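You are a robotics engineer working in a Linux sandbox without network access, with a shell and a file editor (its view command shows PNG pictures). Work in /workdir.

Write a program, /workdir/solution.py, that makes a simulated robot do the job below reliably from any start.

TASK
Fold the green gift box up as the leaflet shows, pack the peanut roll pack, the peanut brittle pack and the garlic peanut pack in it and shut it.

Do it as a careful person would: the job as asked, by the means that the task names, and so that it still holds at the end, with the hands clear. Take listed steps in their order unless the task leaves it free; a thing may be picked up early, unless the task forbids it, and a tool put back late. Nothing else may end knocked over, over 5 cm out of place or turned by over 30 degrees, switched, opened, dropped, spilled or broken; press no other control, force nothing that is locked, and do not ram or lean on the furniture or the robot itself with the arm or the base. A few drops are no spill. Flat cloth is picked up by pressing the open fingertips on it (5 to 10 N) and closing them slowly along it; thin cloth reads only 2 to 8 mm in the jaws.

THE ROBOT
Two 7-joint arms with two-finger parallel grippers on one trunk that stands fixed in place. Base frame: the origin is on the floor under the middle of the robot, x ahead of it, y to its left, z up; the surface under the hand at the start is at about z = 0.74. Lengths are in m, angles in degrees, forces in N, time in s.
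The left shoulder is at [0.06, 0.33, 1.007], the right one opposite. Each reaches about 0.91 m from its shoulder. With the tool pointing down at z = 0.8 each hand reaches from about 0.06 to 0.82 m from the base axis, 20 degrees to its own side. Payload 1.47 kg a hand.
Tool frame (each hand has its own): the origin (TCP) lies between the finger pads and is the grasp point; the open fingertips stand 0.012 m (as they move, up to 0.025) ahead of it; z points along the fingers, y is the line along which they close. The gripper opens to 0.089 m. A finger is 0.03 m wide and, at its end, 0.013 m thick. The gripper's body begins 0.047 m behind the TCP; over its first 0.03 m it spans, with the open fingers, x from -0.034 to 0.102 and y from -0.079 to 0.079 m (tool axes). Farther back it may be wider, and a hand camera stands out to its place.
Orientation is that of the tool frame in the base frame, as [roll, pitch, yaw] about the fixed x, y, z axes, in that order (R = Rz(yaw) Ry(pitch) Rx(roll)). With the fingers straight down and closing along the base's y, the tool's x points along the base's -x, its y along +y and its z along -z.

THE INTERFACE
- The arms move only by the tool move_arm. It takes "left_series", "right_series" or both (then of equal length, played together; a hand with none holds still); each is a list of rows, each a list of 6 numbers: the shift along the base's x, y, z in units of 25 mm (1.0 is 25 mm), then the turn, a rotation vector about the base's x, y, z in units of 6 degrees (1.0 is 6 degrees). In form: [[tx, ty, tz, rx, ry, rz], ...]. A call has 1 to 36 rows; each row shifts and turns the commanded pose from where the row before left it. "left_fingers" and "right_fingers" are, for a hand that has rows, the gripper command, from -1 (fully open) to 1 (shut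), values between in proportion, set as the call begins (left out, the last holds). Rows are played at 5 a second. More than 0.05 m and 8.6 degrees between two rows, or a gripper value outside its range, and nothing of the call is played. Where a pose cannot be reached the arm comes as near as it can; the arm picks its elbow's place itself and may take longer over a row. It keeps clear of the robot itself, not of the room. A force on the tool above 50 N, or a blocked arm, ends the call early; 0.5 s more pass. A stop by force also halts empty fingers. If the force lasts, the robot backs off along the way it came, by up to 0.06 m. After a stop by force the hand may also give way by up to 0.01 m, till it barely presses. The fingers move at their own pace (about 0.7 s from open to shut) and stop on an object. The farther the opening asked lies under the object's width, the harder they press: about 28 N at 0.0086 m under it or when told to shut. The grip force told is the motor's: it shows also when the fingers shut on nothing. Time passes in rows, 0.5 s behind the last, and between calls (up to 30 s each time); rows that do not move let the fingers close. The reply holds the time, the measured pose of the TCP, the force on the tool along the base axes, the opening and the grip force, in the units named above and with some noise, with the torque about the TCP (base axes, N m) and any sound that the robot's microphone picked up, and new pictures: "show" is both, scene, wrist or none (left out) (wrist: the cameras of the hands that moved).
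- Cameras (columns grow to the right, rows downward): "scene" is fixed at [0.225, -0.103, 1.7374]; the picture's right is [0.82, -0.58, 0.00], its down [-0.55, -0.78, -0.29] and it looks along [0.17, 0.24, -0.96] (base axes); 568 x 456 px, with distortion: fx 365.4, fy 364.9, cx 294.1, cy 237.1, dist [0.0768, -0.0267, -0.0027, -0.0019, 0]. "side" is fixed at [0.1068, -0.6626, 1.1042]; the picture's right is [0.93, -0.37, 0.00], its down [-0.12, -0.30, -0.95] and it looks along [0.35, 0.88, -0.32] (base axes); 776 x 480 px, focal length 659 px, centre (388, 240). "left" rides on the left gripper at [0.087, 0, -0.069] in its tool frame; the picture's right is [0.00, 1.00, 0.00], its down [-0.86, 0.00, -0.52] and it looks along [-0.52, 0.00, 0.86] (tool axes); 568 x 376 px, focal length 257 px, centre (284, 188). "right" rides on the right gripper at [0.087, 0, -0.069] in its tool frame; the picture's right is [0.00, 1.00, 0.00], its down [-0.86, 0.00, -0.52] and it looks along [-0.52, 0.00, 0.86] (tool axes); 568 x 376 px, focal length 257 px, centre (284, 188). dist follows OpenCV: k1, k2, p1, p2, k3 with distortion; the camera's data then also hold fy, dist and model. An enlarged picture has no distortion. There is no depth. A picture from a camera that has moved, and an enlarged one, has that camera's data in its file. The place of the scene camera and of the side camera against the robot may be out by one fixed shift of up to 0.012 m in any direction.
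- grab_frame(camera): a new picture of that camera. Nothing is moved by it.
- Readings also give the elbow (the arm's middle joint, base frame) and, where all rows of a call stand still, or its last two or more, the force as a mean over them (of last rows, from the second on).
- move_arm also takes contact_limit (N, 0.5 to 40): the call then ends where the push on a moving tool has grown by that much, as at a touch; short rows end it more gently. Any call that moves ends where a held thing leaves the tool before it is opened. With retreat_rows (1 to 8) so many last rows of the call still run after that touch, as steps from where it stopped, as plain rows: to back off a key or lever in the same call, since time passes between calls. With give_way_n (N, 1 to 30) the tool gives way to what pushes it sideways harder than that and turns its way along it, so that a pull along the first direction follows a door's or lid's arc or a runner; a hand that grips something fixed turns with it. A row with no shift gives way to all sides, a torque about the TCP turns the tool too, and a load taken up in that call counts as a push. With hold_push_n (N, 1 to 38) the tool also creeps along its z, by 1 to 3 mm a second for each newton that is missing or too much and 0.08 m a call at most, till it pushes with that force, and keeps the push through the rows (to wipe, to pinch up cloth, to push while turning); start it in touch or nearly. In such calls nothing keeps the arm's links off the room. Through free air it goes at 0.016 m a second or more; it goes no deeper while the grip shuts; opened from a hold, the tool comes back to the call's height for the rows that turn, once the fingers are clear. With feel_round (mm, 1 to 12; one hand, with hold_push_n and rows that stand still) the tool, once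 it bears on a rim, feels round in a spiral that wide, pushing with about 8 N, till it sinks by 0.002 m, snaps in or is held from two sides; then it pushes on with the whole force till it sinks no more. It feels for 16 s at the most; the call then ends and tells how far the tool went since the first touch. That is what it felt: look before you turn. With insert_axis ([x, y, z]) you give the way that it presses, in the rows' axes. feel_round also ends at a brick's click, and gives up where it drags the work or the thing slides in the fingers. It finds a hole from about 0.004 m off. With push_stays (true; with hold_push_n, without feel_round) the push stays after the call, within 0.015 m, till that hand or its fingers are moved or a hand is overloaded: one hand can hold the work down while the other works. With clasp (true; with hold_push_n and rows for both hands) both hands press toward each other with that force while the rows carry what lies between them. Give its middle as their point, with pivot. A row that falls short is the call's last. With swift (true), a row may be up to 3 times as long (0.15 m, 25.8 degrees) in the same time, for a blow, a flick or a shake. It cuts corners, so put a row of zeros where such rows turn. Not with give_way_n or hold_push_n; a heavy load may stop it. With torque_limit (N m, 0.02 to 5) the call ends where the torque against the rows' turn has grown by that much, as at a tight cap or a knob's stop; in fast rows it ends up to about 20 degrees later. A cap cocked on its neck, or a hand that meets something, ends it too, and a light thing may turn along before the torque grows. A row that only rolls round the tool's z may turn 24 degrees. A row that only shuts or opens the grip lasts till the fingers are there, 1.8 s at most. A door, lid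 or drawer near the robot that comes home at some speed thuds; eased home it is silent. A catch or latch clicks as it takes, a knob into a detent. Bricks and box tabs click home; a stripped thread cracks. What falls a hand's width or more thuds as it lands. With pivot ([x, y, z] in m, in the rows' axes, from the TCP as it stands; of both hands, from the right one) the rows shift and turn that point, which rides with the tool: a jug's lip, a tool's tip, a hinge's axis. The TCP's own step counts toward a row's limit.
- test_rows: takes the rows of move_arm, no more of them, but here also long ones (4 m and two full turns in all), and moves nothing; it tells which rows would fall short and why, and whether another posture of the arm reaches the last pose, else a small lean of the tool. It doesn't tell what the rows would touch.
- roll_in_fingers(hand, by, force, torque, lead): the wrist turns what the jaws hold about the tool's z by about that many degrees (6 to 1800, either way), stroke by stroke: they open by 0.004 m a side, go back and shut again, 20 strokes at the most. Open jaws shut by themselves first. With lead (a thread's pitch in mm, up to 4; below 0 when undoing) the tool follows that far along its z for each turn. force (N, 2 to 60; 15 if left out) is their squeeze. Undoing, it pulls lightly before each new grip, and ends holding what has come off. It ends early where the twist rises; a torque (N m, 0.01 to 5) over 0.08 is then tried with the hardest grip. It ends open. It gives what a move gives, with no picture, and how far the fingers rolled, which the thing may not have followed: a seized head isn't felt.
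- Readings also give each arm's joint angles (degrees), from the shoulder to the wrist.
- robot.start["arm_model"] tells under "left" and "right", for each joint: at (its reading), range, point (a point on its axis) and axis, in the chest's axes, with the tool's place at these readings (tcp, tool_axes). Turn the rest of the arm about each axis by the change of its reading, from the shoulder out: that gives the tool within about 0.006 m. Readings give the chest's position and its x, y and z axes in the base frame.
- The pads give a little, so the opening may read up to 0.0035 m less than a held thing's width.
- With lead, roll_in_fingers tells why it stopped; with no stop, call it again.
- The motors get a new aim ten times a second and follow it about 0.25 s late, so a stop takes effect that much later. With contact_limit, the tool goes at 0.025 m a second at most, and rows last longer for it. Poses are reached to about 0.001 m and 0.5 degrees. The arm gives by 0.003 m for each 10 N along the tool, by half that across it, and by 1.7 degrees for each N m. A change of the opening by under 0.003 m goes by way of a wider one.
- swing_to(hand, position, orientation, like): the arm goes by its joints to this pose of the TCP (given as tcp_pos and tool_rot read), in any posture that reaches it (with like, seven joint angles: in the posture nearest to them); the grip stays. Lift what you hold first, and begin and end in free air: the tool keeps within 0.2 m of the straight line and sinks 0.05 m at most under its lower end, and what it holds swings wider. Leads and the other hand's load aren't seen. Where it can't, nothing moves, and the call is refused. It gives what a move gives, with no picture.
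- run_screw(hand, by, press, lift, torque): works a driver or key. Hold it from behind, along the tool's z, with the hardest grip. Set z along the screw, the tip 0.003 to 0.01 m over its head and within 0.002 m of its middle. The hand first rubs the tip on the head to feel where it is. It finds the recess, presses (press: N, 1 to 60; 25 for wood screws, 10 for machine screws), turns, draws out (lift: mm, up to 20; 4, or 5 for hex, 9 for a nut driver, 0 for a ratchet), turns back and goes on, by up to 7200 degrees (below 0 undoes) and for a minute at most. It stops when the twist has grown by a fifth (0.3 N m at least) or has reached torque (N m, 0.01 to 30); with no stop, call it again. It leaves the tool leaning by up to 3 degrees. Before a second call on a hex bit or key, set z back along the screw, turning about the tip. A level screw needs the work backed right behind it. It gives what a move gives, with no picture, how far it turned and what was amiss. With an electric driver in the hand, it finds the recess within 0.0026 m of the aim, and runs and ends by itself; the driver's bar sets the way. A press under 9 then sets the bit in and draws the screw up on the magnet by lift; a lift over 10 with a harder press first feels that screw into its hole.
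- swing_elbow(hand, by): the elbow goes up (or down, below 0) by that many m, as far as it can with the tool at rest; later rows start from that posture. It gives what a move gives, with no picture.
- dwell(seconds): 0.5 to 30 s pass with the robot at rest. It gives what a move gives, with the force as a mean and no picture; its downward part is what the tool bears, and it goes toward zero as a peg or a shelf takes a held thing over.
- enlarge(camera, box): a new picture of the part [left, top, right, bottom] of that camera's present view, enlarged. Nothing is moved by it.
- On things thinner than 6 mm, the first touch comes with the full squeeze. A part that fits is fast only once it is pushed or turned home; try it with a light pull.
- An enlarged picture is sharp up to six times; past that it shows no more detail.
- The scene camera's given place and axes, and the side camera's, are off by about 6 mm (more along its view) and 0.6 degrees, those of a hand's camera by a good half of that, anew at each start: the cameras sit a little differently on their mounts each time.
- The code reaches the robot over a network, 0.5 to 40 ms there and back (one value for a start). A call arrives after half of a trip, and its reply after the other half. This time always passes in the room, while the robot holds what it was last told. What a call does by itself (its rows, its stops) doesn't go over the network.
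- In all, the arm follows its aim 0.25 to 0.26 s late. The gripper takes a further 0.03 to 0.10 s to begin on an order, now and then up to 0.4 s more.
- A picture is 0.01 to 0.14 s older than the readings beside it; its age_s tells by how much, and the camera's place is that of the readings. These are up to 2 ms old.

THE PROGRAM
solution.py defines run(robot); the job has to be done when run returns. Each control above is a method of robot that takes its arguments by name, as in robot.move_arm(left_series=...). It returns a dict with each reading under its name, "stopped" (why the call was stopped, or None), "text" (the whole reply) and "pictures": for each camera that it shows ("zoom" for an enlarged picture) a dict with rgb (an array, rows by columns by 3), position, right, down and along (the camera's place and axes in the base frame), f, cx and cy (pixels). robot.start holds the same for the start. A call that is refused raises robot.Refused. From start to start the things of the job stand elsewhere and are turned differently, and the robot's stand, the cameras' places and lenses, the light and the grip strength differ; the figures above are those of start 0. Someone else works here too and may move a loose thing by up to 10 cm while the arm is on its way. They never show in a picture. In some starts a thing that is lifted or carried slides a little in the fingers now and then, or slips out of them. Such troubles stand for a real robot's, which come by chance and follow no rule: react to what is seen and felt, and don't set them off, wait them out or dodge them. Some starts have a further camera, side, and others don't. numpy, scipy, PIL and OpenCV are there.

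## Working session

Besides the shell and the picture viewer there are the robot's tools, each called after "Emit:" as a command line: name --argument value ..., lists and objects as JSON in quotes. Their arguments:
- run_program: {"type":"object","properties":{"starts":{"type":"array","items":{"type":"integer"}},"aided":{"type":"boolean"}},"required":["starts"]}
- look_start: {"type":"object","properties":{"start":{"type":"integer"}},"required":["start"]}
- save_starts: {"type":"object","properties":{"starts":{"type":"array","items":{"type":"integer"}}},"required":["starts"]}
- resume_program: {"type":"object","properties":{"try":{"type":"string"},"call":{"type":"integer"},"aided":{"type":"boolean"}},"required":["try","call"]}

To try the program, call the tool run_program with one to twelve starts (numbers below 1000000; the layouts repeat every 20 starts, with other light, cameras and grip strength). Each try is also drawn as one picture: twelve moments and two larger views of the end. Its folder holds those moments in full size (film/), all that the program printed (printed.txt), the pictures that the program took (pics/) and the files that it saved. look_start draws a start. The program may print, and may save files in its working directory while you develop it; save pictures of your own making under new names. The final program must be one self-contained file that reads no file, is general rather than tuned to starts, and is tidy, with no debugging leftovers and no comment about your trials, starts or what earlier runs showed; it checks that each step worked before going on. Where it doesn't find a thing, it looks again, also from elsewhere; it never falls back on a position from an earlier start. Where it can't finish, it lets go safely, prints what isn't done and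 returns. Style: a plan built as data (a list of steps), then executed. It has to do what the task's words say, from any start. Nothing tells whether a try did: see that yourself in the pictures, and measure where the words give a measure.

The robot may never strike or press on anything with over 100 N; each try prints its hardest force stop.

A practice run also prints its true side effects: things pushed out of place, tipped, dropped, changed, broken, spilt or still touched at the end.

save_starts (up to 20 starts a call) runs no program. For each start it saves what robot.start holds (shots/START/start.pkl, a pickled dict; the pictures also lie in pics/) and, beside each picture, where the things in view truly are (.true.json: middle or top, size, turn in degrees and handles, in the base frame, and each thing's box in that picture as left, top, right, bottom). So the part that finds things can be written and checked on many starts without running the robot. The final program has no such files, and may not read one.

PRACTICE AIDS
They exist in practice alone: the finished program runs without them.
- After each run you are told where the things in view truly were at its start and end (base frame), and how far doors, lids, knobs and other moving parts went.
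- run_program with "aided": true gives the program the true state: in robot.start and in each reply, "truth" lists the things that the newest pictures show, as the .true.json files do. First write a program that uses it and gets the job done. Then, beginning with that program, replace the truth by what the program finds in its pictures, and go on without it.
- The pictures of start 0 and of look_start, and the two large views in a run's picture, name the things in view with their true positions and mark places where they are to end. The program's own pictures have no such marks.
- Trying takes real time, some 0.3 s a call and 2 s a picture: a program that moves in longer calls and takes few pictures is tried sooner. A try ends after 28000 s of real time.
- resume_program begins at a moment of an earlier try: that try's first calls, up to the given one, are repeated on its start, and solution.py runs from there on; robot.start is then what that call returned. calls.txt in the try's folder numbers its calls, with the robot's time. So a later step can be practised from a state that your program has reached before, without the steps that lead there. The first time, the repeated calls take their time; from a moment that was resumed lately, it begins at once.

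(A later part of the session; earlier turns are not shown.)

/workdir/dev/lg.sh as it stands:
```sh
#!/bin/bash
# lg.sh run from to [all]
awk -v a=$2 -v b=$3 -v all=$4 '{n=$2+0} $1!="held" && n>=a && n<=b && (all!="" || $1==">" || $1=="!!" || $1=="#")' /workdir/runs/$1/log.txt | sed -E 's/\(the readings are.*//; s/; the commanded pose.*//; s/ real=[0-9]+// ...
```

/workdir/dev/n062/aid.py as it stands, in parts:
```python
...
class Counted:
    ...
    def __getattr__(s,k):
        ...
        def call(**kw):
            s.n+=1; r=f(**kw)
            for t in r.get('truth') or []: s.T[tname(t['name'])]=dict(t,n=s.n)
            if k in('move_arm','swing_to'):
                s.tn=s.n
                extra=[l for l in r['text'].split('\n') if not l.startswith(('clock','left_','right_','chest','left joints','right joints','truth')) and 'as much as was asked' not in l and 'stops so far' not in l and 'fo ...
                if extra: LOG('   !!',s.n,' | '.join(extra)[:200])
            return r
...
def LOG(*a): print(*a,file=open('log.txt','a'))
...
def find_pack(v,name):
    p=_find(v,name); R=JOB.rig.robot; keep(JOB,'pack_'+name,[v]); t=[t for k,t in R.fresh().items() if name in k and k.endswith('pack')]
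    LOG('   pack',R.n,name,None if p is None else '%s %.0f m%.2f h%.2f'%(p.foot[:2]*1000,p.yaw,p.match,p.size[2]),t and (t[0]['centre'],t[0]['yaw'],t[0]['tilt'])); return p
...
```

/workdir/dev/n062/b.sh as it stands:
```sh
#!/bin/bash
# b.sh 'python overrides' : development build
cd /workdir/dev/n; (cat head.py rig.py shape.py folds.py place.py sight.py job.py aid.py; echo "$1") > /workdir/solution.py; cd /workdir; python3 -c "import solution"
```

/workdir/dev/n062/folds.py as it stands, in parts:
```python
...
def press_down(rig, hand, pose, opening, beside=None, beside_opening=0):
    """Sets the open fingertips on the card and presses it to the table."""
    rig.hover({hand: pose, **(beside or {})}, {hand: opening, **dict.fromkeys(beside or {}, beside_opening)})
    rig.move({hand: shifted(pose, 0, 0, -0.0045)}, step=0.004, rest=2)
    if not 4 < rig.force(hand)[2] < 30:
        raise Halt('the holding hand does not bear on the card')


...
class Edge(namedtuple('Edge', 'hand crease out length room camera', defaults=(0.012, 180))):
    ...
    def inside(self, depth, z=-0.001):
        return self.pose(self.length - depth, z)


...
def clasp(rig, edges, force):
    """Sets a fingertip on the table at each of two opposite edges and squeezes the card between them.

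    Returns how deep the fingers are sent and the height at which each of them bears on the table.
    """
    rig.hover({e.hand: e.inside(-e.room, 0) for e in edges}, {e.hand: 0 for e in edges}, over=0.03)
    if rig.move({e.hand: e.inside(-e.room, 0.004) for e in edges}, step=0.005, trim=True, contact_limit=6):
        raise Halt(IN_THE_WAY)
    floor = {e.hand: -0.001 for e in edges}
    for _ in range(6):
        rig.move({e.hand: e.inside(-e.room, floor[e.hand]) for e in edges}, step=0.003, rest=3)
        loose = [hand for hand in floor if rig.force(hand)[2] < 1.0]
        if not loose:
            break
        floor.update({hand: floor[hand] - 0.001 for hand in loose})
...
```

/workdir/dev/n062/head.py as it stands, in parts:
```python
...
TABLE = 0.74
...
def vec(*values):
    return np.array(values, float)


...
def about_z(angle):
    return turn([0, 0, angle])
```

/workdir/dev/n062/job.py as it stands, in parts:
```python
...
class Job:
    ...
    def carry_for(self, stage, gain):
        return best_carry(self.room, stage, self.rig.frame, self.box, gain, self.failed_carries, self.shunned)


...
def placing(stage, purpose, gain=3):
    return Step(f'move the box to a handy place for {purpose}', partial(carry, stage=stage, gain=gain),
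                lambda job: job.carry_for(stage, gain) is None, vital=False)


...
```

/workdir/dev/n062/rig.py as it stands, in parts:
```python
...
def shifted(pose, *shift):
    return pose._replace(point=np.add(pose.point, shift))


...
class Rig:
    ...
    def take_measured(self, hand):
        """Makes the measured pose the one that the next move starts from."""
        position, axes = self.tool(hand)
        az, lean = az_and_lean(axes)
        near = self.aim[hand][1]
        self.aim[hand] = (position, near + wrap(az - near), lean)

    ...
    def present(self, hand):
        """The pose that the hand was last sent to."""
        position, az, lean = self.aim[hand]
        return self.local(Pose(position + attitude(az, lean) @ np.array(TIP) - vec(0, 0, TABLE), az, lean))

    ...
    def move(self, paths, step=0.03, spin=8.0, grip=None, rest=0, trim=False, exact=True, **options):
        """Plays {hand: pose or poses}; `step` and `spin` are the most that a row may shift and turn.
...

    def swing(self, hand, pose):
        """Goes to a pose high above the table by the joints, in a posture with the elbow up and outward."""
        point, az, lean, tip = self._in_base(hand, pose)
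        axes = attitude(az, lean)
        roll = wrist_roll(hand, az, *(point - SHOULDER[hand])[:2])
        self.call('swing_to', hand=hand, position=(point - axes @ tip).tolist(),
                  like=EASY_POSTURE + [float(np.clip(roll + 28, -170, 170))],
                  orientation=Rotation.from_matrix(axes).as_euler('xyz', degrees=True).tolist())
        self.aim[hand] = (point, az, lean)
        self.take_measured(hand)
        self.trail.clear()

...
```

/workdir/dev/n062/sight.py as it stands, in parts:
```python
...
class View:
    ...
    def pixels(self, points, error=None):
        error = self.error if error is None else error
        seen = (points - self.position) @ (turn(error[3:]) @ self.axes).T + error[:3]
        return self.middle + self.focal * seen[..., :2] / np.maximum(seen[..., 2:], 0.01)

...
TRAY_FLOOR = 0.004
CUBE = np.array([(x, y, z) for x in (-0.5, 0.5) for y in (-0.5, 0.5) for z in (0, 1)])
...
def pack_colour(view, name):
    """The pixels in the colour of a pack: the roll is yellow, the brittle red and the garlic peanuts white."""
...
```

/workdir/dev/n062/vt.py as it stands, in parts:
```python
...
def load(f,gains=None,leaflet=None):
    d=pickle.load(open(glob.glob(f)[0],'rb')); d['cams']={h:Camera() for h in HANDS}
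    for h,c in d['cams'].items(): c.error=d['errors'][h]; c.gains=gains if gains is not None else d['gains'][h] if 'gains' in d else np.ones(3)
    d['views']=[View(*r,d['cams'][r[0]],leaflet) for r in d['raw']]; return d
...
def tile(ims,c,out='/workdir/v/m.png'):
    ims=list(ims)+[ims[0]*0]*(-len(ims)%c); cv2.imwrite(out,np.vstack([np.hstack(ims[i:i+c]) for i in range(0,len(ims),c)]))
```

```bash
cd /workdir/dev/n; cat > /tmp/e4.py <<'EOF'
import sys; sys.path.insert(0,'/workdir/dev/n'); from ed import *
sub('rig.py',
("""    def swing(self, hand, pose):
""","""    def ease_wrist(self, hand):
        \"\"\"Lowers the elbow if the wrist is nearly straight, where the arm is too stiff to bear on the table.\"\"\"
        if abs(self.reply[hand + '_joint angles'][5]) < 45:
            pose = self.present(hand)
            self.call('swing_elbow', hand=hand, by=-0.08)
            self.take_measured(hand)
            self.move({hand: pose}, trim=True)

    def swing(self, hand, pose):
"""))
sub('folds.py',
("""    if rig.move({e.hand: e.inside(-e.room, 0.004)""","""    for e in edges:
        rig.ease_wrist(e.hand)
    if rig.move({e.hand: e.inside(-e.room, 0.004)"""),
("""    rig.move({hand: shifted(pose, 0, 0, -0.0045)}""","""    rig.ease_wrist(hand)
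    rig.move({hand: shifted(pose, 0, 0, -0.0045)}"""))
sub('job.py',("lambda job: job.carry_for(stage, gain) is None, vital=False)","lambda job: job.carry_for(stage, gain) is None, tries=7, vital=False)"))
sub('aid.py',("""            if k in('move_arm','swing_to'):
""","""            if k=='swing_elbow': LOG('   e',s.n,kw['hand'],np.round(s.last[kw['hand']+'_joint angles']),np.round(r[kw['hand']+'_joint angles']))
            if 'left_joint angles' in r: s.last=r
            if k in('move_arm','swing_to'):
"""))
EOF
python3 /tmp/e4.py; ./b.sh "PEEK=('halt',); LAST='ears'"; cd /workdir; dev/lg.sh 062_start53 455 580 all | cut -c1-200; dev/lg.sh 062_start50 440 580 all | cut -c1-200;  grep "'g', \[" runs/062_start50/log.txt | tail -3 | sed 's/.*\[(/[(/'
```

```text
  459 tuck turned [-3 6 5] [3 -3 2] [-42 126 119] [91 -20 33] 2.2 6.9
 > 467 look q0.91 [503 -21 -89] moved [0.6 -1.2] 0 F89 B87 L-20 T69 LW93 RW93 | E[1.2 -0.4] -0 
# 467 shut lid t=1013
  472 lid caught [0 0 0] [-1 -1 0] [-20 52 169] [89 -19 32] 43.9 6.9
  474 lid held [0 -1 4] [-1 0 -1] [-20 13 138] [89 -19 32] 41.5 6.9
  477 lid [1 1 1] [-1 1 0] [-21 -13 99] [190 -41 149] 40.7 29.9
  478 lid [1 -1 2] [0 1 0] [-21 -18 79] [190 -41 149] 40.7 29.9
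  479 lid [-1 1 0] [0 0 0] [-22 -24 73] [190 -41 149] 40.7 29.9
  483 lid home [0 -1 1] [0 -1 0] [-21 -50 57] [190 -41 149] 74.3 29.9
  485 lid let go [0 0 0] [0 1 0] [-22 -50 97] [190 -41 149] 74.3 29.9
 > 489 look q0.91 [512 -18 -87] moved [-3.5 9.2] 3 F90 B88 L55 T54 LW91 RW93 | E[0.6 -0.2] 0 
# 489 fold tuck flap t=1079
 !! 491 left hand out of reach, approached as far as arm can: row 3 (row 3: arm would meet robot's body; short by 0.021 m and 0.0 degrees)
  491 halt [0 0 0] [0 0 0] [-40 -100 205] [88 -36 171] 59.9 35.3 [-54 -76 134 140 87 -60 111] [-56 63 108 132 -78 80 -102]
 = 493 LT=86 RW=91 RI=95 L=55 F=88 RT=84 LW=92 T=55 (array([-0.6, 0.2]), 0)
 > 499 look q0.90 [511 -18 -87] moved [0.8 -0.4] 0 F91 B88 L55 T54 LW88 RW93 | E[1.3 -0.6] 0 LW=92 
# 499 move box for lid t=1094
 !! 505 row 1 (right hand): held thing left tool
 > 513 look q0.90 [535 -1 -84] moved [56.5 60.6] 1 F92 B91 L54 T45 LW88 RW93 | E[0.9 -0.8] -0 LW=92 
# 513 move box for lid t=1118
 !! 519 row 4 (right hand): held thing left tool
 > 527 look q0.88 [559 1 -83] moved [56.1 74.7] 2 F93 B91 L56 T45 LW87 RW94 | E[0.3 -0.7] 0 LW=92 
# 527 move box for lid t=1145
 !! 533 row 6 (right hand): held thing left tool
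 > 541 look q0.93 [586 20 -78] moved [39.6 103.2] 7 F93 B91 L56 T45 LW81 RW96 | E[1.5 -0.1] 0 LW=91 
# 541 move box for lid t=1170
 !! 547 row 6 (right hand): held thing left tool
 > 555 look q0.92 [606 48 -73] moved [13.5 125.5] 12 F93 B92 L55 T46 LW82 RW96 | E[0.5 0.1] -0 LW=91 RW=91 
# 555 fold tuck flap t=1197
 !! 556 left hand out of reach, approached as far as arm can: row 17 (row 17: arm would meet robot's body; short by 0.006 m and 4.0 degrees)
 !! 557 left wrist leant on something, up to 45 N | hardest press of base, trunk or arm so far: 40 N | row 6 (left hand): arm was blocked (hand on something outside)
  557 halt [0 0 0] [0 0 -3] [-44 -104 169] [87 -45 152] 59.8 34.7 [-78 -67 141 131 83 -64 101] [-33 89 108 109 -100 96 -123]
 = 559 LT=86 RW=91 RI=95 L=56 F=91 RT=84 LW=91 T=46 (array([-0.5, -0.1]), 0)
 !! 560 left wrist leant on something, up to 62 N | hardest press of base, trunk or arm so far: 56 N | row 2 (left hand): arm was blocked (hand on something outside)
 !! 561 left wrist leant on something, up to 40 N | hardest press of base, trunk or arm so far: 56 N | row 4 (left hand): arm was blocked (hand on something outside)
 !! 562 left wrist leant on something, up to 36 N | hardest press of base, trunk or arm so far: 56 N
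 !! 563 left hand out of reach, approached as far as arm can: row 10 (row 10: arm would meet other arm; short by 0.006 m and 2.0 degrees) | hardest press of base, trunk or arm so far: 56 N
 !! 564 hardest press of base, trunk or arm so far: 56 N
 !! 565 hardest press of base, trunk or arm so far: 56 N
 > 567 look q0.91 [606 47 -73] moved [0.2 -0.1] 0 F93 B91 L56 T46 LW81 RW96 | E[0.7 -0.1] -0 LW=91 RW=91 
# 567 fold tuck flap t=1220
 !! 568 hardest press of base, trunk or arm so far: 56 N
 !! 569 left wrist leant on something, up to 36 N | hardest press of base, trunk or arm so far: 56 N | row 5 (left hand): arm was blocked (hand on something outside)
  569 halt [0 0 -1] [0 1 -3] [-39 -107 189] [89 -38 176] 59.8 34.9 [103 69 -41 129 84 -66 100] [-34 78 104 105 -91 89 -124]
 = 571 LT=86 RW=91 RI=95 L=56 F=91 RT=84 LW=91 T=46 (array([-0.7, 0.1]), 0)
 !! 572 left wrist leant on something, up to 41 N | hardest press of base, trunk or arm so far: 56 N | row 2 (left hand): arm was blocked (hand on something outside)
 !! 573 hardest press of base, trunk or arm so far: 56 N
 !! 574 hardest press of base, trunk or arm so far: 56 N
 !! 575 hardest press of base, trunk or arm so far: 56 N
 > 577 look q0.92 [606 48 -73] moved [-0.4 -0.3] -0 F93 B92 L55 T46 LW87 RW96 | E[0.4 -0.4] -0 LW=91 RW=91 
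 !! 578 hardest press of base, trunk or arm so far: 56 N
  445 tuck turned [0 4 4] [-1 -2 1] [-41 126 120] [93 -22 34] 2.2 7.0
 > 453 look q0.88 [507 29 -85] moved [2.2 -0.6] 0 F93 B85 L-21 T69 LW92 RW94 | E[-0.2 -0.1] -0 
# 453 shut lid t=984
  458 lid caught [0 0 0] [-1 0 0] [-19 55 169] [90 -20 33] 43.6 7.1
  460 lid held [0 0 0] [1 0 0] [-19 15 136] [90 -20 33] 39.9 7.1
  463 lid [0 0 1] [0 0 0] [-19 -12 99] [191 -44 150] 39.9 29.7
  464 lid [0 -1 4] [0 0 0] [-18 -19 80] [191 -44 150] 40.3 29.7
  465 lid [0 0 1] [0 0 -1] [-19 -23 74] [191 -44 150] 40.3 29.7
  469 lid home [-1 1 2] [0 0 0] [-18 -49 60] [191 -44 150] 74.2 29.7
  469 halt [-1 1 2] [0 0 0] [-18 -49 60] [191 -44 150] 74.2 29.7 [-0 19 38 124 -19 42 144] [-67 71 109 139 -83 81 -107]
 = 471 LW=91 L=86 T=92 B=86 RW=93 LT=87 F=91 RT=85 LI=92 (array([-3.4, -7.6]), 1)
 !! 479 row 11 (right hand): force on tool passed its limit at 56 N 
 > 483 look q0.67 [507 26 -87] moved [3.4 -0.6] -1 F92 B82 L80 T70 LW92 RW94 | E[-0.8 -0.4] -1 L=88 T=90 
# 483 press lid home t=1032
  487 lid home [0 0 2] [0 0 0] [0 -30 73] [290 -47 314] 0.0 89.1
  487 halt [0 0 2] [0 0 0] [0 -30 73] [290 -47 314] 0.0 89.1 [5 22 33 116 -16 47 141] [-59 72 127 104 -60 118 -151]
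 = 489 LW=91 L=88 T=90 B=83 RW=93 LT=87 F=91 RT=85 RI=94 LI=92 (array([0.8, 0.4]), 1)
 > 496 look q0.86 [505 25 -87] moved [0.5 -1.8] -0 F91 B83 L87 T74 LW92 RW94 | E[-0.2 -0.2] 0 T=90 
# 496 press lid home t=1047
  500 lid home [-1 1 2] [0 0 0] [0 -29 73] [288 -46 315] 0.2 89.1
  500 halt [-1 1 2] [0 0 0] [0 -29 73] [288 -46 315] 0.2 89.1 [6 21 32 116 -15 46 140] [-59 72 127 104 -60 118 -151]
 = 502 LW=91 L=88 T=90 B=83 RW=93 LT=87 F=91 RT=85 RI=95 LI=92 (array([0.2, 0.2]), 0)
 > 509 look q0.87 [503 26 -87] moved [-0.5 -1.8] 0 F91 B83 L87 T74 LW92 RW94 | E[-0.6 -0 ] -1 T=90 
```

Emit:
run_program --starts '[40,51]' --aided true

```text
start 40: the program ran to its end; ended at 305 s after 129 calls; force stops 0; side effects: none; picture: runs/064_start40/film.png
truly, at the start (base frame, m): green gift box middle [0.473, 0.224, 0.741], turned 19.0 degrees; peanut roll pack middle [0.395, -0.055, 0.754], turned -162.0 degrees; green gift box inside top [0.472, 0.228, 0.742], turned 19.0 degrees; peanut brittle pack middle [0.417, -0.134, 0.754], turned -165.0 degrees; garlic peanut pack middle [0.439, -0.213, 0.754], turned -168.0 degrees; snack tray middle [0.417, -0.134, 0.746], turned -164.0 degrees; green gift box left outer wall middle [0.358, 0.184, 0.741], turned to -0.0 degrees (shut 90.0, open 0.0); green gift box left front ear middle [0.392, 0.11, 0.741], turned to -0.0 degrees (shut 90.0, open 0.0); green gift box front wall middle [0.5, 0.147, 0.741], turned to 0.0 degrees (shut 90.0, open 0.0); green gift box left wall top middle [0.329, 0.173, 0.741], turned to 0.0 degrees (shut 90.0, open 0.0); green gift box left back ear middle [0.338, 0.262, 0.741], turned to 0.0 degrees (shut 90.0, open 0.0); green gift box back wall middle [0.446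, 0.301, 0.741], turned to -0.0 degrees (shut 90.0, open 0.0); green gift box left inner wall middle [0.3, 0.163, 0.741], turned to 0.0 degrees (shut 90.0, open 0.0); green gift box right outer wall middle [0.588, 0.265, 0.741], turned to -0.0 degrees (shut 90.0, open 0.0); green gift box right front ear middle [0.608, 0.186, 0.741], turned to -0.0 degrees (shut 90.0, open 0.0); green gift box left lid wing middle [0.318, 0.344, 0.741], turned to 0.0 degrees (shut 90.0, open 0.0)
truly, at the end (base frame, m): green gift box middle [0.49, 0.269, 0.741], turned -90.0 degrees; peanut roll pack middle [0.395, -0.055, 0.754], turned -162.0 degrees; green gift box inside top [0.494, 0.269, 0.742], turned -90.0 degrees; peanut brittle pack middle [0.417, -0.134, 0.754], turned -165.0 degrees; garlic peanut pack middle [0.439, -0.213, 0.754], turned -168.0 degrees; green gift box tuck flap middle [0.603, 0.269, 0.918], turned to 6.3 degrees (shut 90.0, open 0.0); green gift box left lid wing middle [0.581, 0.375, 0.845], turned to 0.2 degrees (shut 90.0, open 0.0); green gift box lid middle [0.58, 0.269, 0.844], turned to 0.8 degrees (shut 90.0, open 0.0); green gift box left back ear middle [0.554, 0.383, 0.766], turned to -3.1 degrees (shut 90.0, open 0.0); green gift box right front ear middle [0.43, 0.155, 0.767], turned to -1.0 degrees (shut 90.0, open 0.0); green gift box right lid wing middle [0.581, 0.162, 0.846], turned to 0.1 degrees (shut 90.0, open 0.0); green gift box back wall middle [0.554, 0.269, 0.768], turned to 70.1 degrees (shut 90.0, open 0.0); green gift box front wall middle [0.43, 0.269, 0.768], turned to 75.9 degrees (shut 90.0, open 0.0); green gift box left front ear middle [0.43, 0.383, 0.767], turned to -1.0 degrees (shut 90.0, open 0.0); green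 gift box left outer wall middle [0.491, 0.391, 0.741], turned to -0.0 degrees (shut 90.0, open 0.0); green gift box left wall top middle [0.491, 0.422, 0.741], turned to 0.0 degrees (shut 90.0, open 0.0)
truly, parts that move: green gift box left outer wall turns from 90 (shut) to 0 (open) degrees: -0 at the start, -0 to 0.2 on the way, -0 at the end; green gift box left front ear turns from 90 (shut) to 0 (open) degrees: -0 at the start, -10.4 to -0 on the way, -1 at the end; green gift box front wall turns from 90 (shut) to 0 (open) degrees: 0 at the start, -0.1 to 149.2 on the way, 75.9 at the end; green gift box left wall top turns from 90 (shut) to 0 (open) degrees: 0 at the start, 0 to 0 on the way, 0 at the end; green gift box left back ear turns from 90 (shut) to 0 (open) degrees: 0 at the start, -13.1 to 0.1 on the way, -3.1 at the end; green gift box back wall turns from 90 (shut) to 0 (open) degrees: -0 at the start, -0.1 to 151.5 on the way, 70.1 at the end; green gift box left inner wall turns from 90 (shut) to 0 (open) degrees: 0 at the start, 0 to 0 on the way, 0 at the end; green gift box right outer wall turns from 90 (shut) to 0 (open) degrees: -0 at the start, -0.2 to 0.5 on the way, 0.5 at the end
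END 129 t=305 real=488

start 51: the program ran to its end; ended at 302 s after 132 calls; force stops 0; side effects: none; picture: runs/064_start51/film.png
truly, at the start (base frame, m): green gift box middle [0.377, 0.042, 0.741], turned -56.0 degrees; peanut roll pack middle [0.581, -0.271, 0.754], turned 102.0 degrees; green gift box inside top [0.38, 0.044, 0.742], turned -56.0 degrees; peanut brittle pack middle [0.5, -0.286, 0.754], turned 99.0 degrees; garlic peanut pack middle [0.42, -0.301, 0.754], turned 96.0 degrees; green gift box back wall middle [0.445, 0.087, 0.741], turned to -0.0 degrees (shut 90.0, open 0.0); green gift box front wall middle [0.309, -0.003, 0.741], turned to 0.0 degrees (shut 90.0, open 0.0); green gift box right outer wall middle [0.444, -0.06, 0.741], turned to -0.0 degrees (shut 90.0, open 0.0); green gift box right back ear middle [0.507, -0.009, 0.741], turned to 0.0 degrees (shut 90.0, open 0.0); green gift box right front ear middle [0.373, -0.098, 0.741], turned to -0.0 degrees (shut 90.0, open 0.0); green gift box left outer wall middle [0.309, 0.143, 0.741], turned to -0.0 degrees (shut 90.0, open 0.0); green gift box right wall top middle [0.461, -0.085, 0.741], turned to 0.0 degrees (shut 90.0, open 0.0); snack tray middle [0.5, -0.286, 0.746], turned 100.0 degrees; green gift box left back ear middle [0.38, 0.182, 0.741], turned to 0.0 degrees (shut 90.0, open 0.0); green gift box left front ear middle [0.246, 0.093, 0.741], turned to -0.0 degrees (shut 90.0, open 0.0); green gift box lid middle [0.512, 0.132, 0.741], turned to -0.0 degrees (shut 90.0, open 0.0)
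truly, at the end (base frame, m): green gift box middle [0.521, 0.07, 0.741], turned -95.0 degrees; peanut roll pack middle [0.581, -0.271, 0.754], turned 102.0 degrees; green gift box inside top [0.525, 0.07, 0.742], turned -95.0 degrees; peanut brittle pack middle [0.5, -0.286, 0.754], turned 99.0 degrees; garlic peanut pack middle [0.42, -0.301, 0.754], turned 96.0 degrees; green gift box tuck flap middle [0.607, 0.062, 0.924], turned to 6.1 degrees (shut 90.0, open 0.0); green gift box left lid wing middle [0.61, 0.169, 0.848], turned to 0.2 degrees (shut 90.0, open 0.0); green gift box lid middle [0.601, 0.063, 0.846], turned to 13.4 degrees (shut 90.0, open 0.0); green gift box left back ear middle [0.594, 0.178, 0.766], turned to -0.8 degrees (shut 90.0, open 0.0); green gift box right lid wing middle [0.592, -0.043, 0.848], turned to 0.2 degrees (shut 90.0, open 0.0); green gift box right front ear middle [0.451, -0.039, 0.767], turned to -0.8 degrees (shut 90.0, open 0.0); green gift box front wall middle [0.461, 0.075, 0.768], turned to 74.6 degrees (shut 90.0, open 0.0); green gift box left front ear middle [0.471, 0.189, 0.767], turned to -0.8 degrees (shut 90.0, open 0.0); green gift box back wall middle [0.585, 0.064, 0.768], turned to 69.6 degrees (shut 90.0, open 0.0); green gift box left outer wall middle [0.532, 0.192, 0.741], turned to 0.0 degrees (shut 90.0, open 0.0); green gift box left wall top middle [0.535, 0.222, 0.741], turned to 0.0 degrees (shut 90.0, open 0.0)
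truly, parts that move: green gift box back wall turns from 90 (shut) to 0 (open) degrees: -0 at the start, -0.1 to 148.5 on the way, 69.6 at the end; green gift box front wall turns from 90 (shut) to 0 (open) degrees: 0 at the start, 0 to 149.5 on the way, 74.6 at the end; green gift box right outer wall turns from 90 (shut) to 0 (open) degrees: -0 at the start, -0.3 to 0.4 on the way, 0.2 at the end; green gift box right back ear turns from 90 (shut) to 0 (open) degrees: 0 at the start, -10 to 0.1 on the way, -0.8 at the end; green gift box right front ear turns from 90 (shut) to 0 (open) degrees: -0 at the start, -9.6 to 0.1 on the way, -0.8 at the end; green gift box left outer wall turns from 90 (shut) to 0 (open) degrees: -0 at the start, -0 to 0.3 on the way, 0 at the end; green gift box right wall top turns from 90 (shut) to 0 (open) degrees: 0 at the start, -0.2 to 0.1 on the way, -0.1 at the end; green gift box left back ear turns from 90 (shut) to 0 (open) degrees: 0 at the start, -10 to 0.1 on the way, -0.8 at the end
END 132 t=302 real=474
```

```bash
cd /workdir; for s in 50 52 46 53 49; do echo == $s; grep "^#\|\[('" runs/062_start$s/log.txt | awk '/^#/{n=$3" "$4" "$5" "$6" "$7} /^ >/{print n, $0}' | sed -E 's/ > ([0-9]+) look.*moved/ \1/; s/\|.*\[\(/ [(/; s/, /,/g; s/ +/ /g' | tail -8 | cut -c1-200; done; grep -h " e " runs/064_start*/log.txt | cut -c1-130
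```

```text
== 50
make room between the packs 379 [-0.1 0.1] -0 F92 B84 T4 [('r',[-54,-2,12],89,0),('b',[53,1,12],89,0)]
put the garlic pack in 405 [0.2 0.1] -0 F92 B84 L-5 T16 RW6 [('r',[-54,-2,12],91,0),('b',[57,2,12],91,0),('p',[1,-6,12],91,0)]
fold the right lid wing 421 [-1.5 -3.2] -1 F92 B84 RW93 [('r',[-56,-4,12],89,0),('b',[56,-3,12],90,0),('p',[-1,-10,12],89,0)]
fold the left lid wing 439 [ 1.1 -3. ] 1 F92 B84 LW92 RW94 [('r',[-55,-5,12],89,0),('b',[57,-4,12],89,0),('p',[-1,-9,12],88,0)]
fold the tuck flap t=954 453 [ 2.2 -0.6] 0 F93 B85 L-21 T69 LW92 RW94 [('r',[-55,-5,12],90,0),('b',[57,-3,12],89,0),('p',[-2,-9,12],88,0)]
shut the lid t=984 real=1655 483 [ 3.4 -0.6] -1 F92 B82 L80 T70 LW92 RW94 [('r',[-52,1,12],91,0),('b',[43,-4,12],91,0),('p',[-3,-8,12],89,0)]
press the lid home t=1032 496 [ 0.5 -1.8] -0 F91 B83 L87 T74 LW92 RW94 [('r',[-52,2,12],91,0),('b',[42,-3,12],91,0),('p',[-3,-8,12],89,0)]
press the lid home t=1047 509 [-0.5 -1.8] 0 F91 B83 L87 T74 LW92 RW94 [('r',[-52,1,12],91,0),('b',[42,-4,12],91,0),('p',[-3,-8,12],89,0)]
== 52
put the roll pack in 345 [ 0.4 -0. ] 0 F92 B84 T6 [('r',[-43,3,12],90,0)]
put the brittle pack in 366 [-0.4 0. ] -0 F92 B84 T6 [('r',[-43,3,12],90,0),('b',[43,3,12],89,0)]
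make room between the packs 377 [-0. 0.2] -0 F93 B85 T7 [('r',[-53,3,12],89,0),('b',[54,3,12],88,0)]
put the garlic pack in 401 [ 0. -0.] -0 F93 B85 T7 [('r',[-55,3,12],90,0),('b',[55,3,12],91,0),('p',[-1,-6,12],90,0)]
fold the right lid wing 417 [-0.8 -2.1] -1 F92 B85 RW90 [('r',[-56,3,12],89,0),('b',[54,1,12],90,0),('p',[-1,-7,12],89,0)]
fold the left lid wing 435 [ 0.1 -2.9] 1 F92 B85 LW94 RW91 [('r',[-56,3,12],91,0),('b',[57,0,12],92,0),('p',[0,-8,12],90,0)]
fold the tuck flap t=953 449 [-0. -0.3] 0 F92 B85 L-22 T69 LW95 RW91 [('r',[-56,3,12],91,0),('b',[57,-1,12],92,0),('p',[0,-8,12],90,0)]
shut the lid t=982 real=1629 471 [ 0.7 -8.7] 1 F94 B96 L93 T89 LW88 RW88 [('r',[-57,3,12],91,0),('b',[57,0,12],93,0),('p',[-1,-7,12],90,0)]
== 46
put the roll pack in 352 [ 0. -0.1] 0 F92 B85 L-6 T15 [('r',[-44,-4,12],90,0)]
put the brittle pack in 375 [0. 0.3] -0 F92 B85 L-6 T14 [('r',[-44,-3,12],90,0),('b',[45,4,12],90,0)]
make room between the packs 386 [-0.2 -0. ] 0 F92 B85 L-6 T15 [('r',[-52,-4,12],90,0),('b',[54,4,12],90,0)]
put the garlic pack in 412 [-1.1 -0.1] -0 F93 B85 L-6 T14 [('r',[-57,-4,12],91,0),('b',[58,4,12],91,0),('p',[1,-3,12],91,0)]
fold the right lid wing 428 [-1.5 -4.6] -1 F92 B85 RW90 [('r',[-58,-5,12],90,0),('b',[58,1,12],91,0),('p',[-1,-7,12],90,0)]
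fold the left lid wing 446 [ 0.7 -1.6] 1 F92 B85 LW93 RW91 [('r',[-59,-5,12],91,0),('b',[57,2,12],91,0),('p',[-2,-8,12],90,0)]
fold the tuck flap t=956 460 [-0. -0.9] 0 F92 B86 L-19 T68 LW92 RW90 [('r',[-59,-5,12],91,0),('b',[57,2,12],91,0),('p',[-2,-8,12],90,0)]
shut the lid t=984 real=1617 482 [-0.2 -7.9] 0 F93 B98 L92 T90 LW88 RW88 [('r',[-59,-5,12],91,0),('b',[57,2,12],91,0),('p',[-2,-7,12],90,0)]
== 53
shut the lid t=1013 real=1713 489 [-3.5 9.2] 3 F90 B88 L55 T54 LW91 RW93 [('r',[-55,-1,12],92,0),('b',[58,-7,12],90,0),('p',[2,-4,12],91,0)]
fold the tuck flap t=1079 499 [ 0.8 -0.4] 0 F91 B88 L55 T54 LW88 RW93 [('r',[-55,0,12],92,0),('b',[57,-7,12],90,0),('p',[1,-4,12],91,0)]
move the box to a 513 [56.5 60.6] 1 F92 B91 L54 T45 LW88 RW93 [('r',[-56,-7,12],91,0),('b',[58,-10,12],90,0),('p',[2,-7,12],90,0)]
move the box to a 527 [56.1 74.7] 2 F93 B91 L56 T45 LW87 RW94 [('r',[-56,-9,12],92,0),('b',[58,-10,12],90,0),('p',[1,-10,12],91,0)]
move the box to a 541 [ 39.6 103.2] 7 F93 B91 L56 T45 LW81 RW96 [('r',[-56,-10,12],91,0),('b',[58,-10,12],90,0),('p',[1,-10,12],90,0)]
move the box to a 555 [ 13.5 125.5] 12 F93 B92 L55 T46 LW82 RW96 [('r',[-56,-10,12],90,0),('b',[57,-8,12],90,0),('p',[1,-7,12],90,0)]
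fold the tuck flap t=1197 567 [ 0.2 -0.1] 0 F93 B91 L56 T46 LW81 RW96 [('r',[-56,-9,12],90,0),('b',[56,-8,12],90,0),('p',[0,-7,12],90,0)]
fold the tuck flap t=1220 577 [-0.4 -0.3] -0 F93 B92 L55 T46 LW87 RW96 [('r',[-55,-9,12],90,0),('b',[57,-7,12],90,0),('p',[1,-6,12],90,0)]
== 49
put the brittle pack in 372 [ 0.1 -0. ] -0 F90 B86 L5 [('r',[-43,4,12],90,0),('b',[43,4,12],89,0)]
make room between the packs 383 [0.2 0.1] 0 F90 B86 L5 [('r',[-53,4,12],90,0),('b',[51,3,12],89,0)]
put the garlic pack in 404 [-0.2 0. ] -0 F90 B86 L5 T5 [('r',[-60,4,12],90,0),('b',[57,4,12],90,0),('p',[-1,3,12],90,0)]
fold the right lid wing 420 [1. 1.5] 1 F90 B86 L5 RW84 [('r',[-59,4,12],90,0),('b',[59,3,12],91,0),('p',[-1,3,12],90,0)]
fold the left lid wing 438 [-1.5 2.3] -1 F90 B86 L5 LW88 RW84 [('r',[-60,5,12],89,0),('b',[58,3,12],91,0),('p',[-1,2,12],90,0)]
fold the tuck flap t=931 452 [-1.2 -1. ] -0 F90 B84 L-19 T69 LW87 RW84 [('r',[-60,5,12],89,0),('b',[58,3,12],91,0),('p',[0,3,12],90,0)]
shut the lid t=959 real=1617 477 [1. 0.7] -0 F90 B93 T71 LW88 RW85 [('r',[-60,5,12],90,0),('b',[57,3,12],92,0),('p',[-1,2,12],91,0)]
shut the lid t=1000 real=1705 499 [-2.4 -3.9] 1 F90 B101 L92 T92 LW88 RW88 [('r',[-60,5,12],90,0),('b',[59,3,12],92,0),('p',[0,2,12],91,0)]
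   e 20 left [-90.   6.  62. 146. -15.  31. -86.] [-114.   42.   85.  142.  -61.   53.  -54.]
   e 20 right [ -2.  -3.  54. 151.   6.  32.  14.] [-35. -41.  90. 147.  57.  53. -23.]
   e 39 right [ -2.   7.  46. 143.  -9.  34.  16.] [-39.  45.  84. 139. -58.  56.  51.]
   e 62 right [  3.  15.  41. 135. -16.  37.  21.] [-31.  47.  79. 131. -58.  58.  50.]
```

```bash
cd /workdir; for s in 42 49 52 58 45 44 46 47 51; do echo == $s; grep -A22 "shut the lid" runs/062_start$s/log.txt | grep -v "let go\|^ *=\|caught" | sed -E 's/\(the readings.*//; s/ +/ /g; s/\[ /[/g; s/\[\(.*//; s/(lid[a-z ]*\[[^]]*\]) \[[^]]*\] (\[[^]]*\]) \[[^]]*\]/\1 \2/' | cut -c1-150 | head -18 | tr '\n' ';' | cut -c1-900; echo; done
```

```text
== 42
# 479 shut the lid t=1020 real=1714; !! 480 left hand out of reach, approached as far as the arm can: row 1 (row 1: joint 5, 6 at its end (1 is at the shoulder); short by 0.007 m and 2.0; !! 481 left hand out of reach, approached as far as the arm can: row 4 (row 4: joint 5, 6 at its end (1 is at the shoulder); short by 0.008 m and 2.0; . 481 halt [0 1 0] [0 1 -1] [-63 96 257] [77 -74 187] 44.5 34.7 [7. 52. 13. 30. 171. -96. -84.] [-24. 48. 94. 112. -63. 74. -110.]; !! 486 left hand out of reach, approached as far as the arm can: row 1 (row 1: joint 6 at its end (1 is at the shoulder); short by 0.009 m and 3.0 de; > 488 look q0.93 [493. 149. -80.] moved [-0.4 -0.2] 0 F86 B84 L-19 T66 LW93 RW92 | E[0.8 0.3] 0 ;# 488 move the box to a handy place for the lid t=1027 real=1728; !! 498 left hand out of reach, approached as far as the arm can: row 3 (row 3: joint 6 at its end (1 is at the shou

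== 49
# 452 shut the lid t=959 real=1617; . 459 lid held [-1 -2 5] [-20 15 139] 42.6 6.6; . 462 halt [1 0 1] [1 0 0] [-21 -7 107] [192 -43 149] 40.4 30.0 [-15. 4. 50. 135. -31. 31. 155.] [-56. 90. 114. 140. -91. 101. -102.]; > 477 look q0.91 [483. 51. -86.] moved [1. 0.7] -0 F90 B93 T71 LW88 RW85 | E[-0.9 -0.1] 0 LW=85 ;# 477 shut the lid t=1000 real=1705; . 484 lid held [1 -1 0] [-19 15 137] 40.3 6.5; . 487 lid [0 -1 2] [-20 -12 99] 40.0 30.1; . 488 lid [1 -1 1] [-20 -19 80] 40.3 30.1; . 489 lid [1 0 1] [-21 -23 75] 40.8 30.1; . 493 lid home [0 -1 2] [-20 -51 49] 74.6 30.1; > 499 look q0.91 [479. 53. -85.] moved [-2.4 -3.9] 1 F90 B101 L92 T92 LW88 RW88 | E[-2.1 -0. ] -0 T=88 ;

== 52
# 449 shut the lid t=982 real=1629; . 456 lid held [1 0 1] [-20 14 137] 40.7 6.6; . 459 lid [1 1 2] [-19 -12 99] 40.9 30.0; . 460 lid [1 0 0] [-19 -19 79] 40.7 30.0; . 461 lid [-1 0 1] [-20 -24 73] 40.7 30.0; . 465 lid home [1 0 1] [-20 -51 49] 73.5 30.0; > 471 look q0.93 [477. 108. -80.] moved [0.7 -8.7] 1 F94 B96 L93 T89 LW88 RW88 | E[0.1 0.9] 0 F=91 L=98 T=81 LW=92 ;

== 58
# 458 shut the lid t=1017 real=1685; . 465 lid held [1 1 0] [-20 14 137] 38.4 6.8; . 468 lid [2 -1 2] [-20 -12 99] 40.6 29.8; . 469 lid [0 -1 2] [-20 -19 79] 40.6 29.8; . 470 lid [0 1 2] [-20 -24 74] 41.0 29.8; . 474 lid home [0 0 2] [-19 -52 49] 74.5 29.8; > 480 look q0.92 [491. 78. -82.] moved [0.6 -8.7] 2 F91 B97 L91 T90 LW88 RW88 | E[0.9 -0.5] -0 B=87 L=96 T=84 ;

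== 45
# 454 shut the lid t=974 real=1622; . 461 lid held [1 -1 1] [-21 14 135] 40.9 6.5; . 464 lid [1 0 1] [-20 -12 98] 40.9 29.8; . 465 lid [-1 1 1] [-21 -18 79] 40.0 29.8; . 466 lid [-1 1 1] [-21 -22 74] 40.0 29.8; . 470 lid home [0 0 1] [-19 -52 49] 74.4 29.8; > 477 look q0.89 [464. 50. -83.] moved [0.4 -8. ] 2 F88 B86 L92 T88 LW88 RW88 | E[1. -0.1] -0 L=96 T=83 LW=94 ;

== 44
# 481 shut the lid t=1025 real=1714; . 488 lid held [-1 -1 1] [-21 14 137] 39.8 6.9; . 491 lid [0 0 2] [-21 -11 100] 40.4 30.0; . 492 lid [0 -1 2] [-20 -19 80] 40.5 30.0; . 493 lid [1 1 1] [-21 -23 74] 40.5 30.0; . 497 lid home [1 0 1] [-21 -52 49] 73.9 30.0; > 503 look q0.90 [470. 51. -85.] moved [-2.3 -7.9] 1 F87 B96 L91 T90 LW88 RW88 | E[-1.4 -0.1] 0 L=97 T=82 ;

== 46
# 460 shut the lid t=984 real=1617; . 467 lid held [1 0 1] [-21 15 136] 40.7 6.8; . 470 lid [1 -1 2] [-20 -11 99] 40.7 29.8; . 471 lid [-1 -1 2] [-20 -19 79] 40.7 29.8; . 472 lid [0 2 2] [-20 -24 73] 40.7 29.8; . 476 lid home [0 -2 3] [-20 -51 49] 74.5 29.8; > 482 look q0.91 [484. 71. -85.] moved [-0.2 -7.9] 0 F93 B98 L92 T90 LW88 RW88 | E[0.5 0.1] -1 T=85 LW=91 RW=92 ;

== 47
# 468 shut the lid t=991 real=1662; . 475 lid held [0 0 2] [-19 14 138] 40.3 6.8; . 478 lid [-1 -1 3] [-21 -11 100] 40.6 29.9; . 479 lid [0 -1 3] [-20 -19 80] 41.3 29.9; . 480 lid [0 2 1] [-20 -22 76] 41.3 29.9; . 484 lid home [1 -1 2] [-20 -51 49] 74.5 29.9; > 490 look q0.90 [479. 110. -79.] moved [-0.3 -11. ] 1 F93 B96 L91 T90 LW88 RW88 | E[-0.8 -0.1] -0 L=96 T=83 ;

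== 51
# 545 shut the lid t=1145 real=1862; . 552 lid held [1 0 1] [-20 15 136] 39.8 6.9; . 555 lid [0 -1 1] [-21 -12 98] 40.0 29.5; . 556 lid [1 1 1] [-20 -20 78] 40.4 29.5; . 557 lid [0 0 1] [-19 -24 72] 40.4 29.5; . 561 lid home [0 -1 2] [-18 -52 49] 73.9 29.5; > 568 look q0.88 [467. 54. -85.] moved [-3.1 -7.7] 0 F88 B87 L92 T88 LW88 RW88 | E[-1.5 -0.3] 0 L=96 T=84 RW=91 ;
```

```bash
cd /workdir; ls runs/062_start53/film runs/062_start53/*.jpg; grep " pack " runs/062_start{50,52,46,44}/log.txt | sed 's/runs.062_start//; s/.log.txt://' | cut -c1-120; dev/lg.sh 062_start42 479 502 all | cut -c1-170 | tail -8
```

```text
runs/062_start53/p491_halt.jpg
runs/062_start53/p557_halt.jpg
runs/062_start53/p569_halt.jpg
runs/062_start53/s492_halt.jpg
runs/062_start53/s558_halt.jpg
runs/062_start53/s570_halt.jpg

runs/062_start53/film:
00_0s.png
01_45s.png
02_90s.png
03_132s.png
04_197s.png
05_277s.png
06_437s.png
07_603s.png
08_791s.png
09_932s.png
10_1091s.png
11_1242s.png
50# 319 put the roll pack in the box t=698 real=1111
50   pack 322 roll [ 387.2 -169.1] 55 m0.97 h0.02 ([0.387, -0.169, 0.754], -125.0, 0)
50   pack 326 roll [ 382.3 -175.7] 55 m0.91 h0.02 ([0.387, -0.169, 0.754], -125.0, 0)
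50   pack 329 roll [ 382.7 -174.4] 55 m0.92 h0.02 ([0.387, -0.169, 0.754], -125.0, 0)
50# 345 put the brittle pack in the box t=741 real=1172
50   pack 348 brittle [ 452.9 -221. ] 52 m0.93 h0.02 ([0.452, -0.219, 0.754], -128.0, 0)
50   pack 352 brittle [ 451.4 -219.5] 51 m0.96 h0.02 ([0.452, -0.219, 0.754], -128.0, 0)
50# 379 put the garlic pack in the box t=798 real=1260
50   pack 382 garlic [ 523.1 -271.6] 48 m0.81 h0.02 ([0.517, -0.269, 0.754], -131.0, 0)
50   pack 386 garlic [ 511.2 -274.9] 48 m0.90 h0.02 ([0.517, -0.269, 0.754], -131.0, 0)
50   pack 389 garlic [ 512.2 -274.5] 48 m0.91 h0.02 ([0.517, -0.269, 0.754], -131.0, 0)
52# 324 put the roll pack in the box t=718 real=1105
52   pack 327 roll [ 515.1 -119.4] 129 m0.83 h0.02 ([0.51, -0.123, 0.754], 129.0, 0)
52   pack 330 roll [ 510.  -123.2] 129 m0.97 h0.02 ([0.51, -0.123, 0.754], 129.0, 0)
52# 345 put the brittle pack in the box t=752 real=1164
52   pack 348 brittle [ 446.8 -171.7] 127 m0.92 h0.02 ([0.445, -0.172, 0.754], 126.0, 0)
52   pack 351 brittle [ 444.4 -172.2] 127 m0.97 h0.02 ([0.445, -0.172, 0.754], 126.0, 0)
52# 377 put the garlic pack in the box t=803 real=1237
52   pack 380 garlic [ 379.9 -221.8] 124 m0.97 h0.02 ([0.38, -0.222, 0.754], 123.0, 0)
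52   pack 384 garlic [ 375.6 -215.2] 123 m0.92 h0.02 ([0.38, -0.222, 0.754], 123.0, 0)
46# 327 put the roll pack in the box t=709 real=1101
46   pack 330 roll [ 376.8 -107.4] 32 m0.93 h0.02 ([0.375, -0.108, 0.754], -148.0, 0)
46   pack 334 roll [ 368.8 -111.7] 32 m0.93 h0.02 ([0.375, -0.108, 0.754], -148.0, 0)
46   pack 337 roll [ 369.6 -111.3] 32 m0.94 h0.02 ([0.375, -0.108, 0.754], -148.0, 0)
46# 352 put the brittle pack in the box t=752 real=1154
46   pack 355 brittle [ 416.8 -178.7] 29 m0.95 h0.02 ([0.415, -0.179, 0.754], -151.0, 0)
46   pack 359 brittle [ 414.8 -179.8] 29 m0.97 h0.02 ([0.415, -0.179, 0.754], -151.0, 0)
46# 386 put the garlic pack in the box t=811 real=1241
46   pack 389 garlic [ 459.2 -250.6] 24 m0.90 h0.02 ([0.456, -0.25, 0.754], -154.0, 0)
46   pack 393 garlic [ 449.1 -253.8] 26 m0.92 h0.02 ([0.456, -0.25, 0.754], -154.0, 0)
46   pack 396 garlic [ 450.  -253.1] 26 m0.92 h0.02 ([0.456, -0.25, 0.754], -154.0, 0)
44# 332 put the roll pack in the box t=723 real=1145
44   pack 335 roll [ 536.4 -244.1] 97 m0.87 h0.02 ([0.532, -0.246, 0.754], 95.0, 0)
44   pack 339 roll [ 531.9 -245.1] 95 m0.97 h0.02 ([0.532, -0.246, 0.754], 95.0, 0)
44# 355 put the brittle pack in the box t=764 real=1209
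44   pack 358 brittle [ 451.4 -249.4] 92 m0.92 h0.02 ([0.45, -0.25, 0.754], 92.0, 0)
44   pack 362 brittle [ 450.2 -249.8] 92 m0.97 h0.02 ([0.45, -0.25, 0.754], 92.0, 0)
44# 389 put the garlic pack in the box t=820 real=1286
44   pack 392 garlic [ 368.2 -253.7] 89 m0.96 h0.02 ([0.368, -0.255, 0.754], 89.0, 0)
44   pack 396 garlic [ 368.1 -254.9] 89 m0.95 h0.02 ([0.368, -0.255, 0.754], 89.0, 0)
44# 410 put the garlic pack in the box t=850 real=1380
44   pack 413 garlic [ 434.9 -241.4] 93 m0.91 h0.02 ([0.432, -0.242, 0.754], 93.0, 0)
44   pack 417 garlic [ 432.1 -242.7] 93 m0.95 h0.02 ([0.432, -0.242, 0.754], 93.0, 0)
  481 halt [0 1 0] [0 1 -1] [-63 96 257] [77 -74 187] 44.5 34.7 [7 52 13 30 171 -96 -84] [-24 48 94 112 -63 74 -110]
 = 483 B=86 F=85 L=-21 RI=95 LW=92 RW=90 RT=85 T=67 (array([-1.1, -0.5]), 0)
 !! 486 left hand out of reach, approached as far as arm can: row 1 (row 1: joint 6 at its end (1 is at shoulder); short by 0.009 m and 3.0 degrees)
 > 488 look q0.93 [493 149 -80] moved [-0.4 -0.2] 0 F86 B84 L-19 T66 LW93 RW92 | E[0.8 0.3] 0 
# 488 move box for lid t=1027
 !! 498 left hand out of reach, approached as far as arm can: row 3 (row 3: joint 6 at its end (1 is at shoulder); short by 0.003 m and 0.0 degrees)
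 > 502 look q0.89 [533 150 -90] moved [0.2 2.6] 0 F86 B85 L-20 T68 LW94 RW91 | E[0.2 1.6] 0 
# 502 shut lid t=1054
```

```bash
cd /workdir/dev/n; cat > /tmp/t.py <<'EOF'
exec(open('/workdir/dev/n/vt.py').read())
ims=[]
for s,k,name in ((50,326,'roll'),(50,386,'garlic'),(52,384,'garlic'),(46,334,'roll'),(52,330,'roll'),(44,396,'garlic')):
    d=load(f'/workdir/runs/062_start{s}/k{k}*.pk2'); v=d['views'][0]; p=find_pack(v,name)
    im=np.clip(v.colours,0,255).astype('u1')[...,::-1].copy(); m=pack_colour(v,name); im[(m>0)^ndimage.binary_erosion(m>0)]=(255,0,0)
    c=(CUBE*p.size)@about_z(p.yaw).T+vec(*p.foot[:2],TABLE+TRAY_FLOOR); cv2.polylines(im,[cv2.convexHull(v.pixels(c).astype('f4')).astype('i4')],True,(0,255,0),1)
    t=[t for kk,t in d['truth'].items() if name in kk and kk.endswith('pack')][0]; c=(CUBE*p.size)@about_z(t['yaw']).T+vec(*t['centre'][:2],TABLE+TRAY_FLOOR); cv2.polylines(im,[cv2.convexHull(v.pixels(c).astype('f4')).astype('i4')],True,(255,0,255),1)
    ims.append(cv2.resize(im[40:290,160:410],None,fx=1.6,fy=1.6))
tile(ims,3)
EOF
python3 /tmp/t.py
```

```text
(no output)
```

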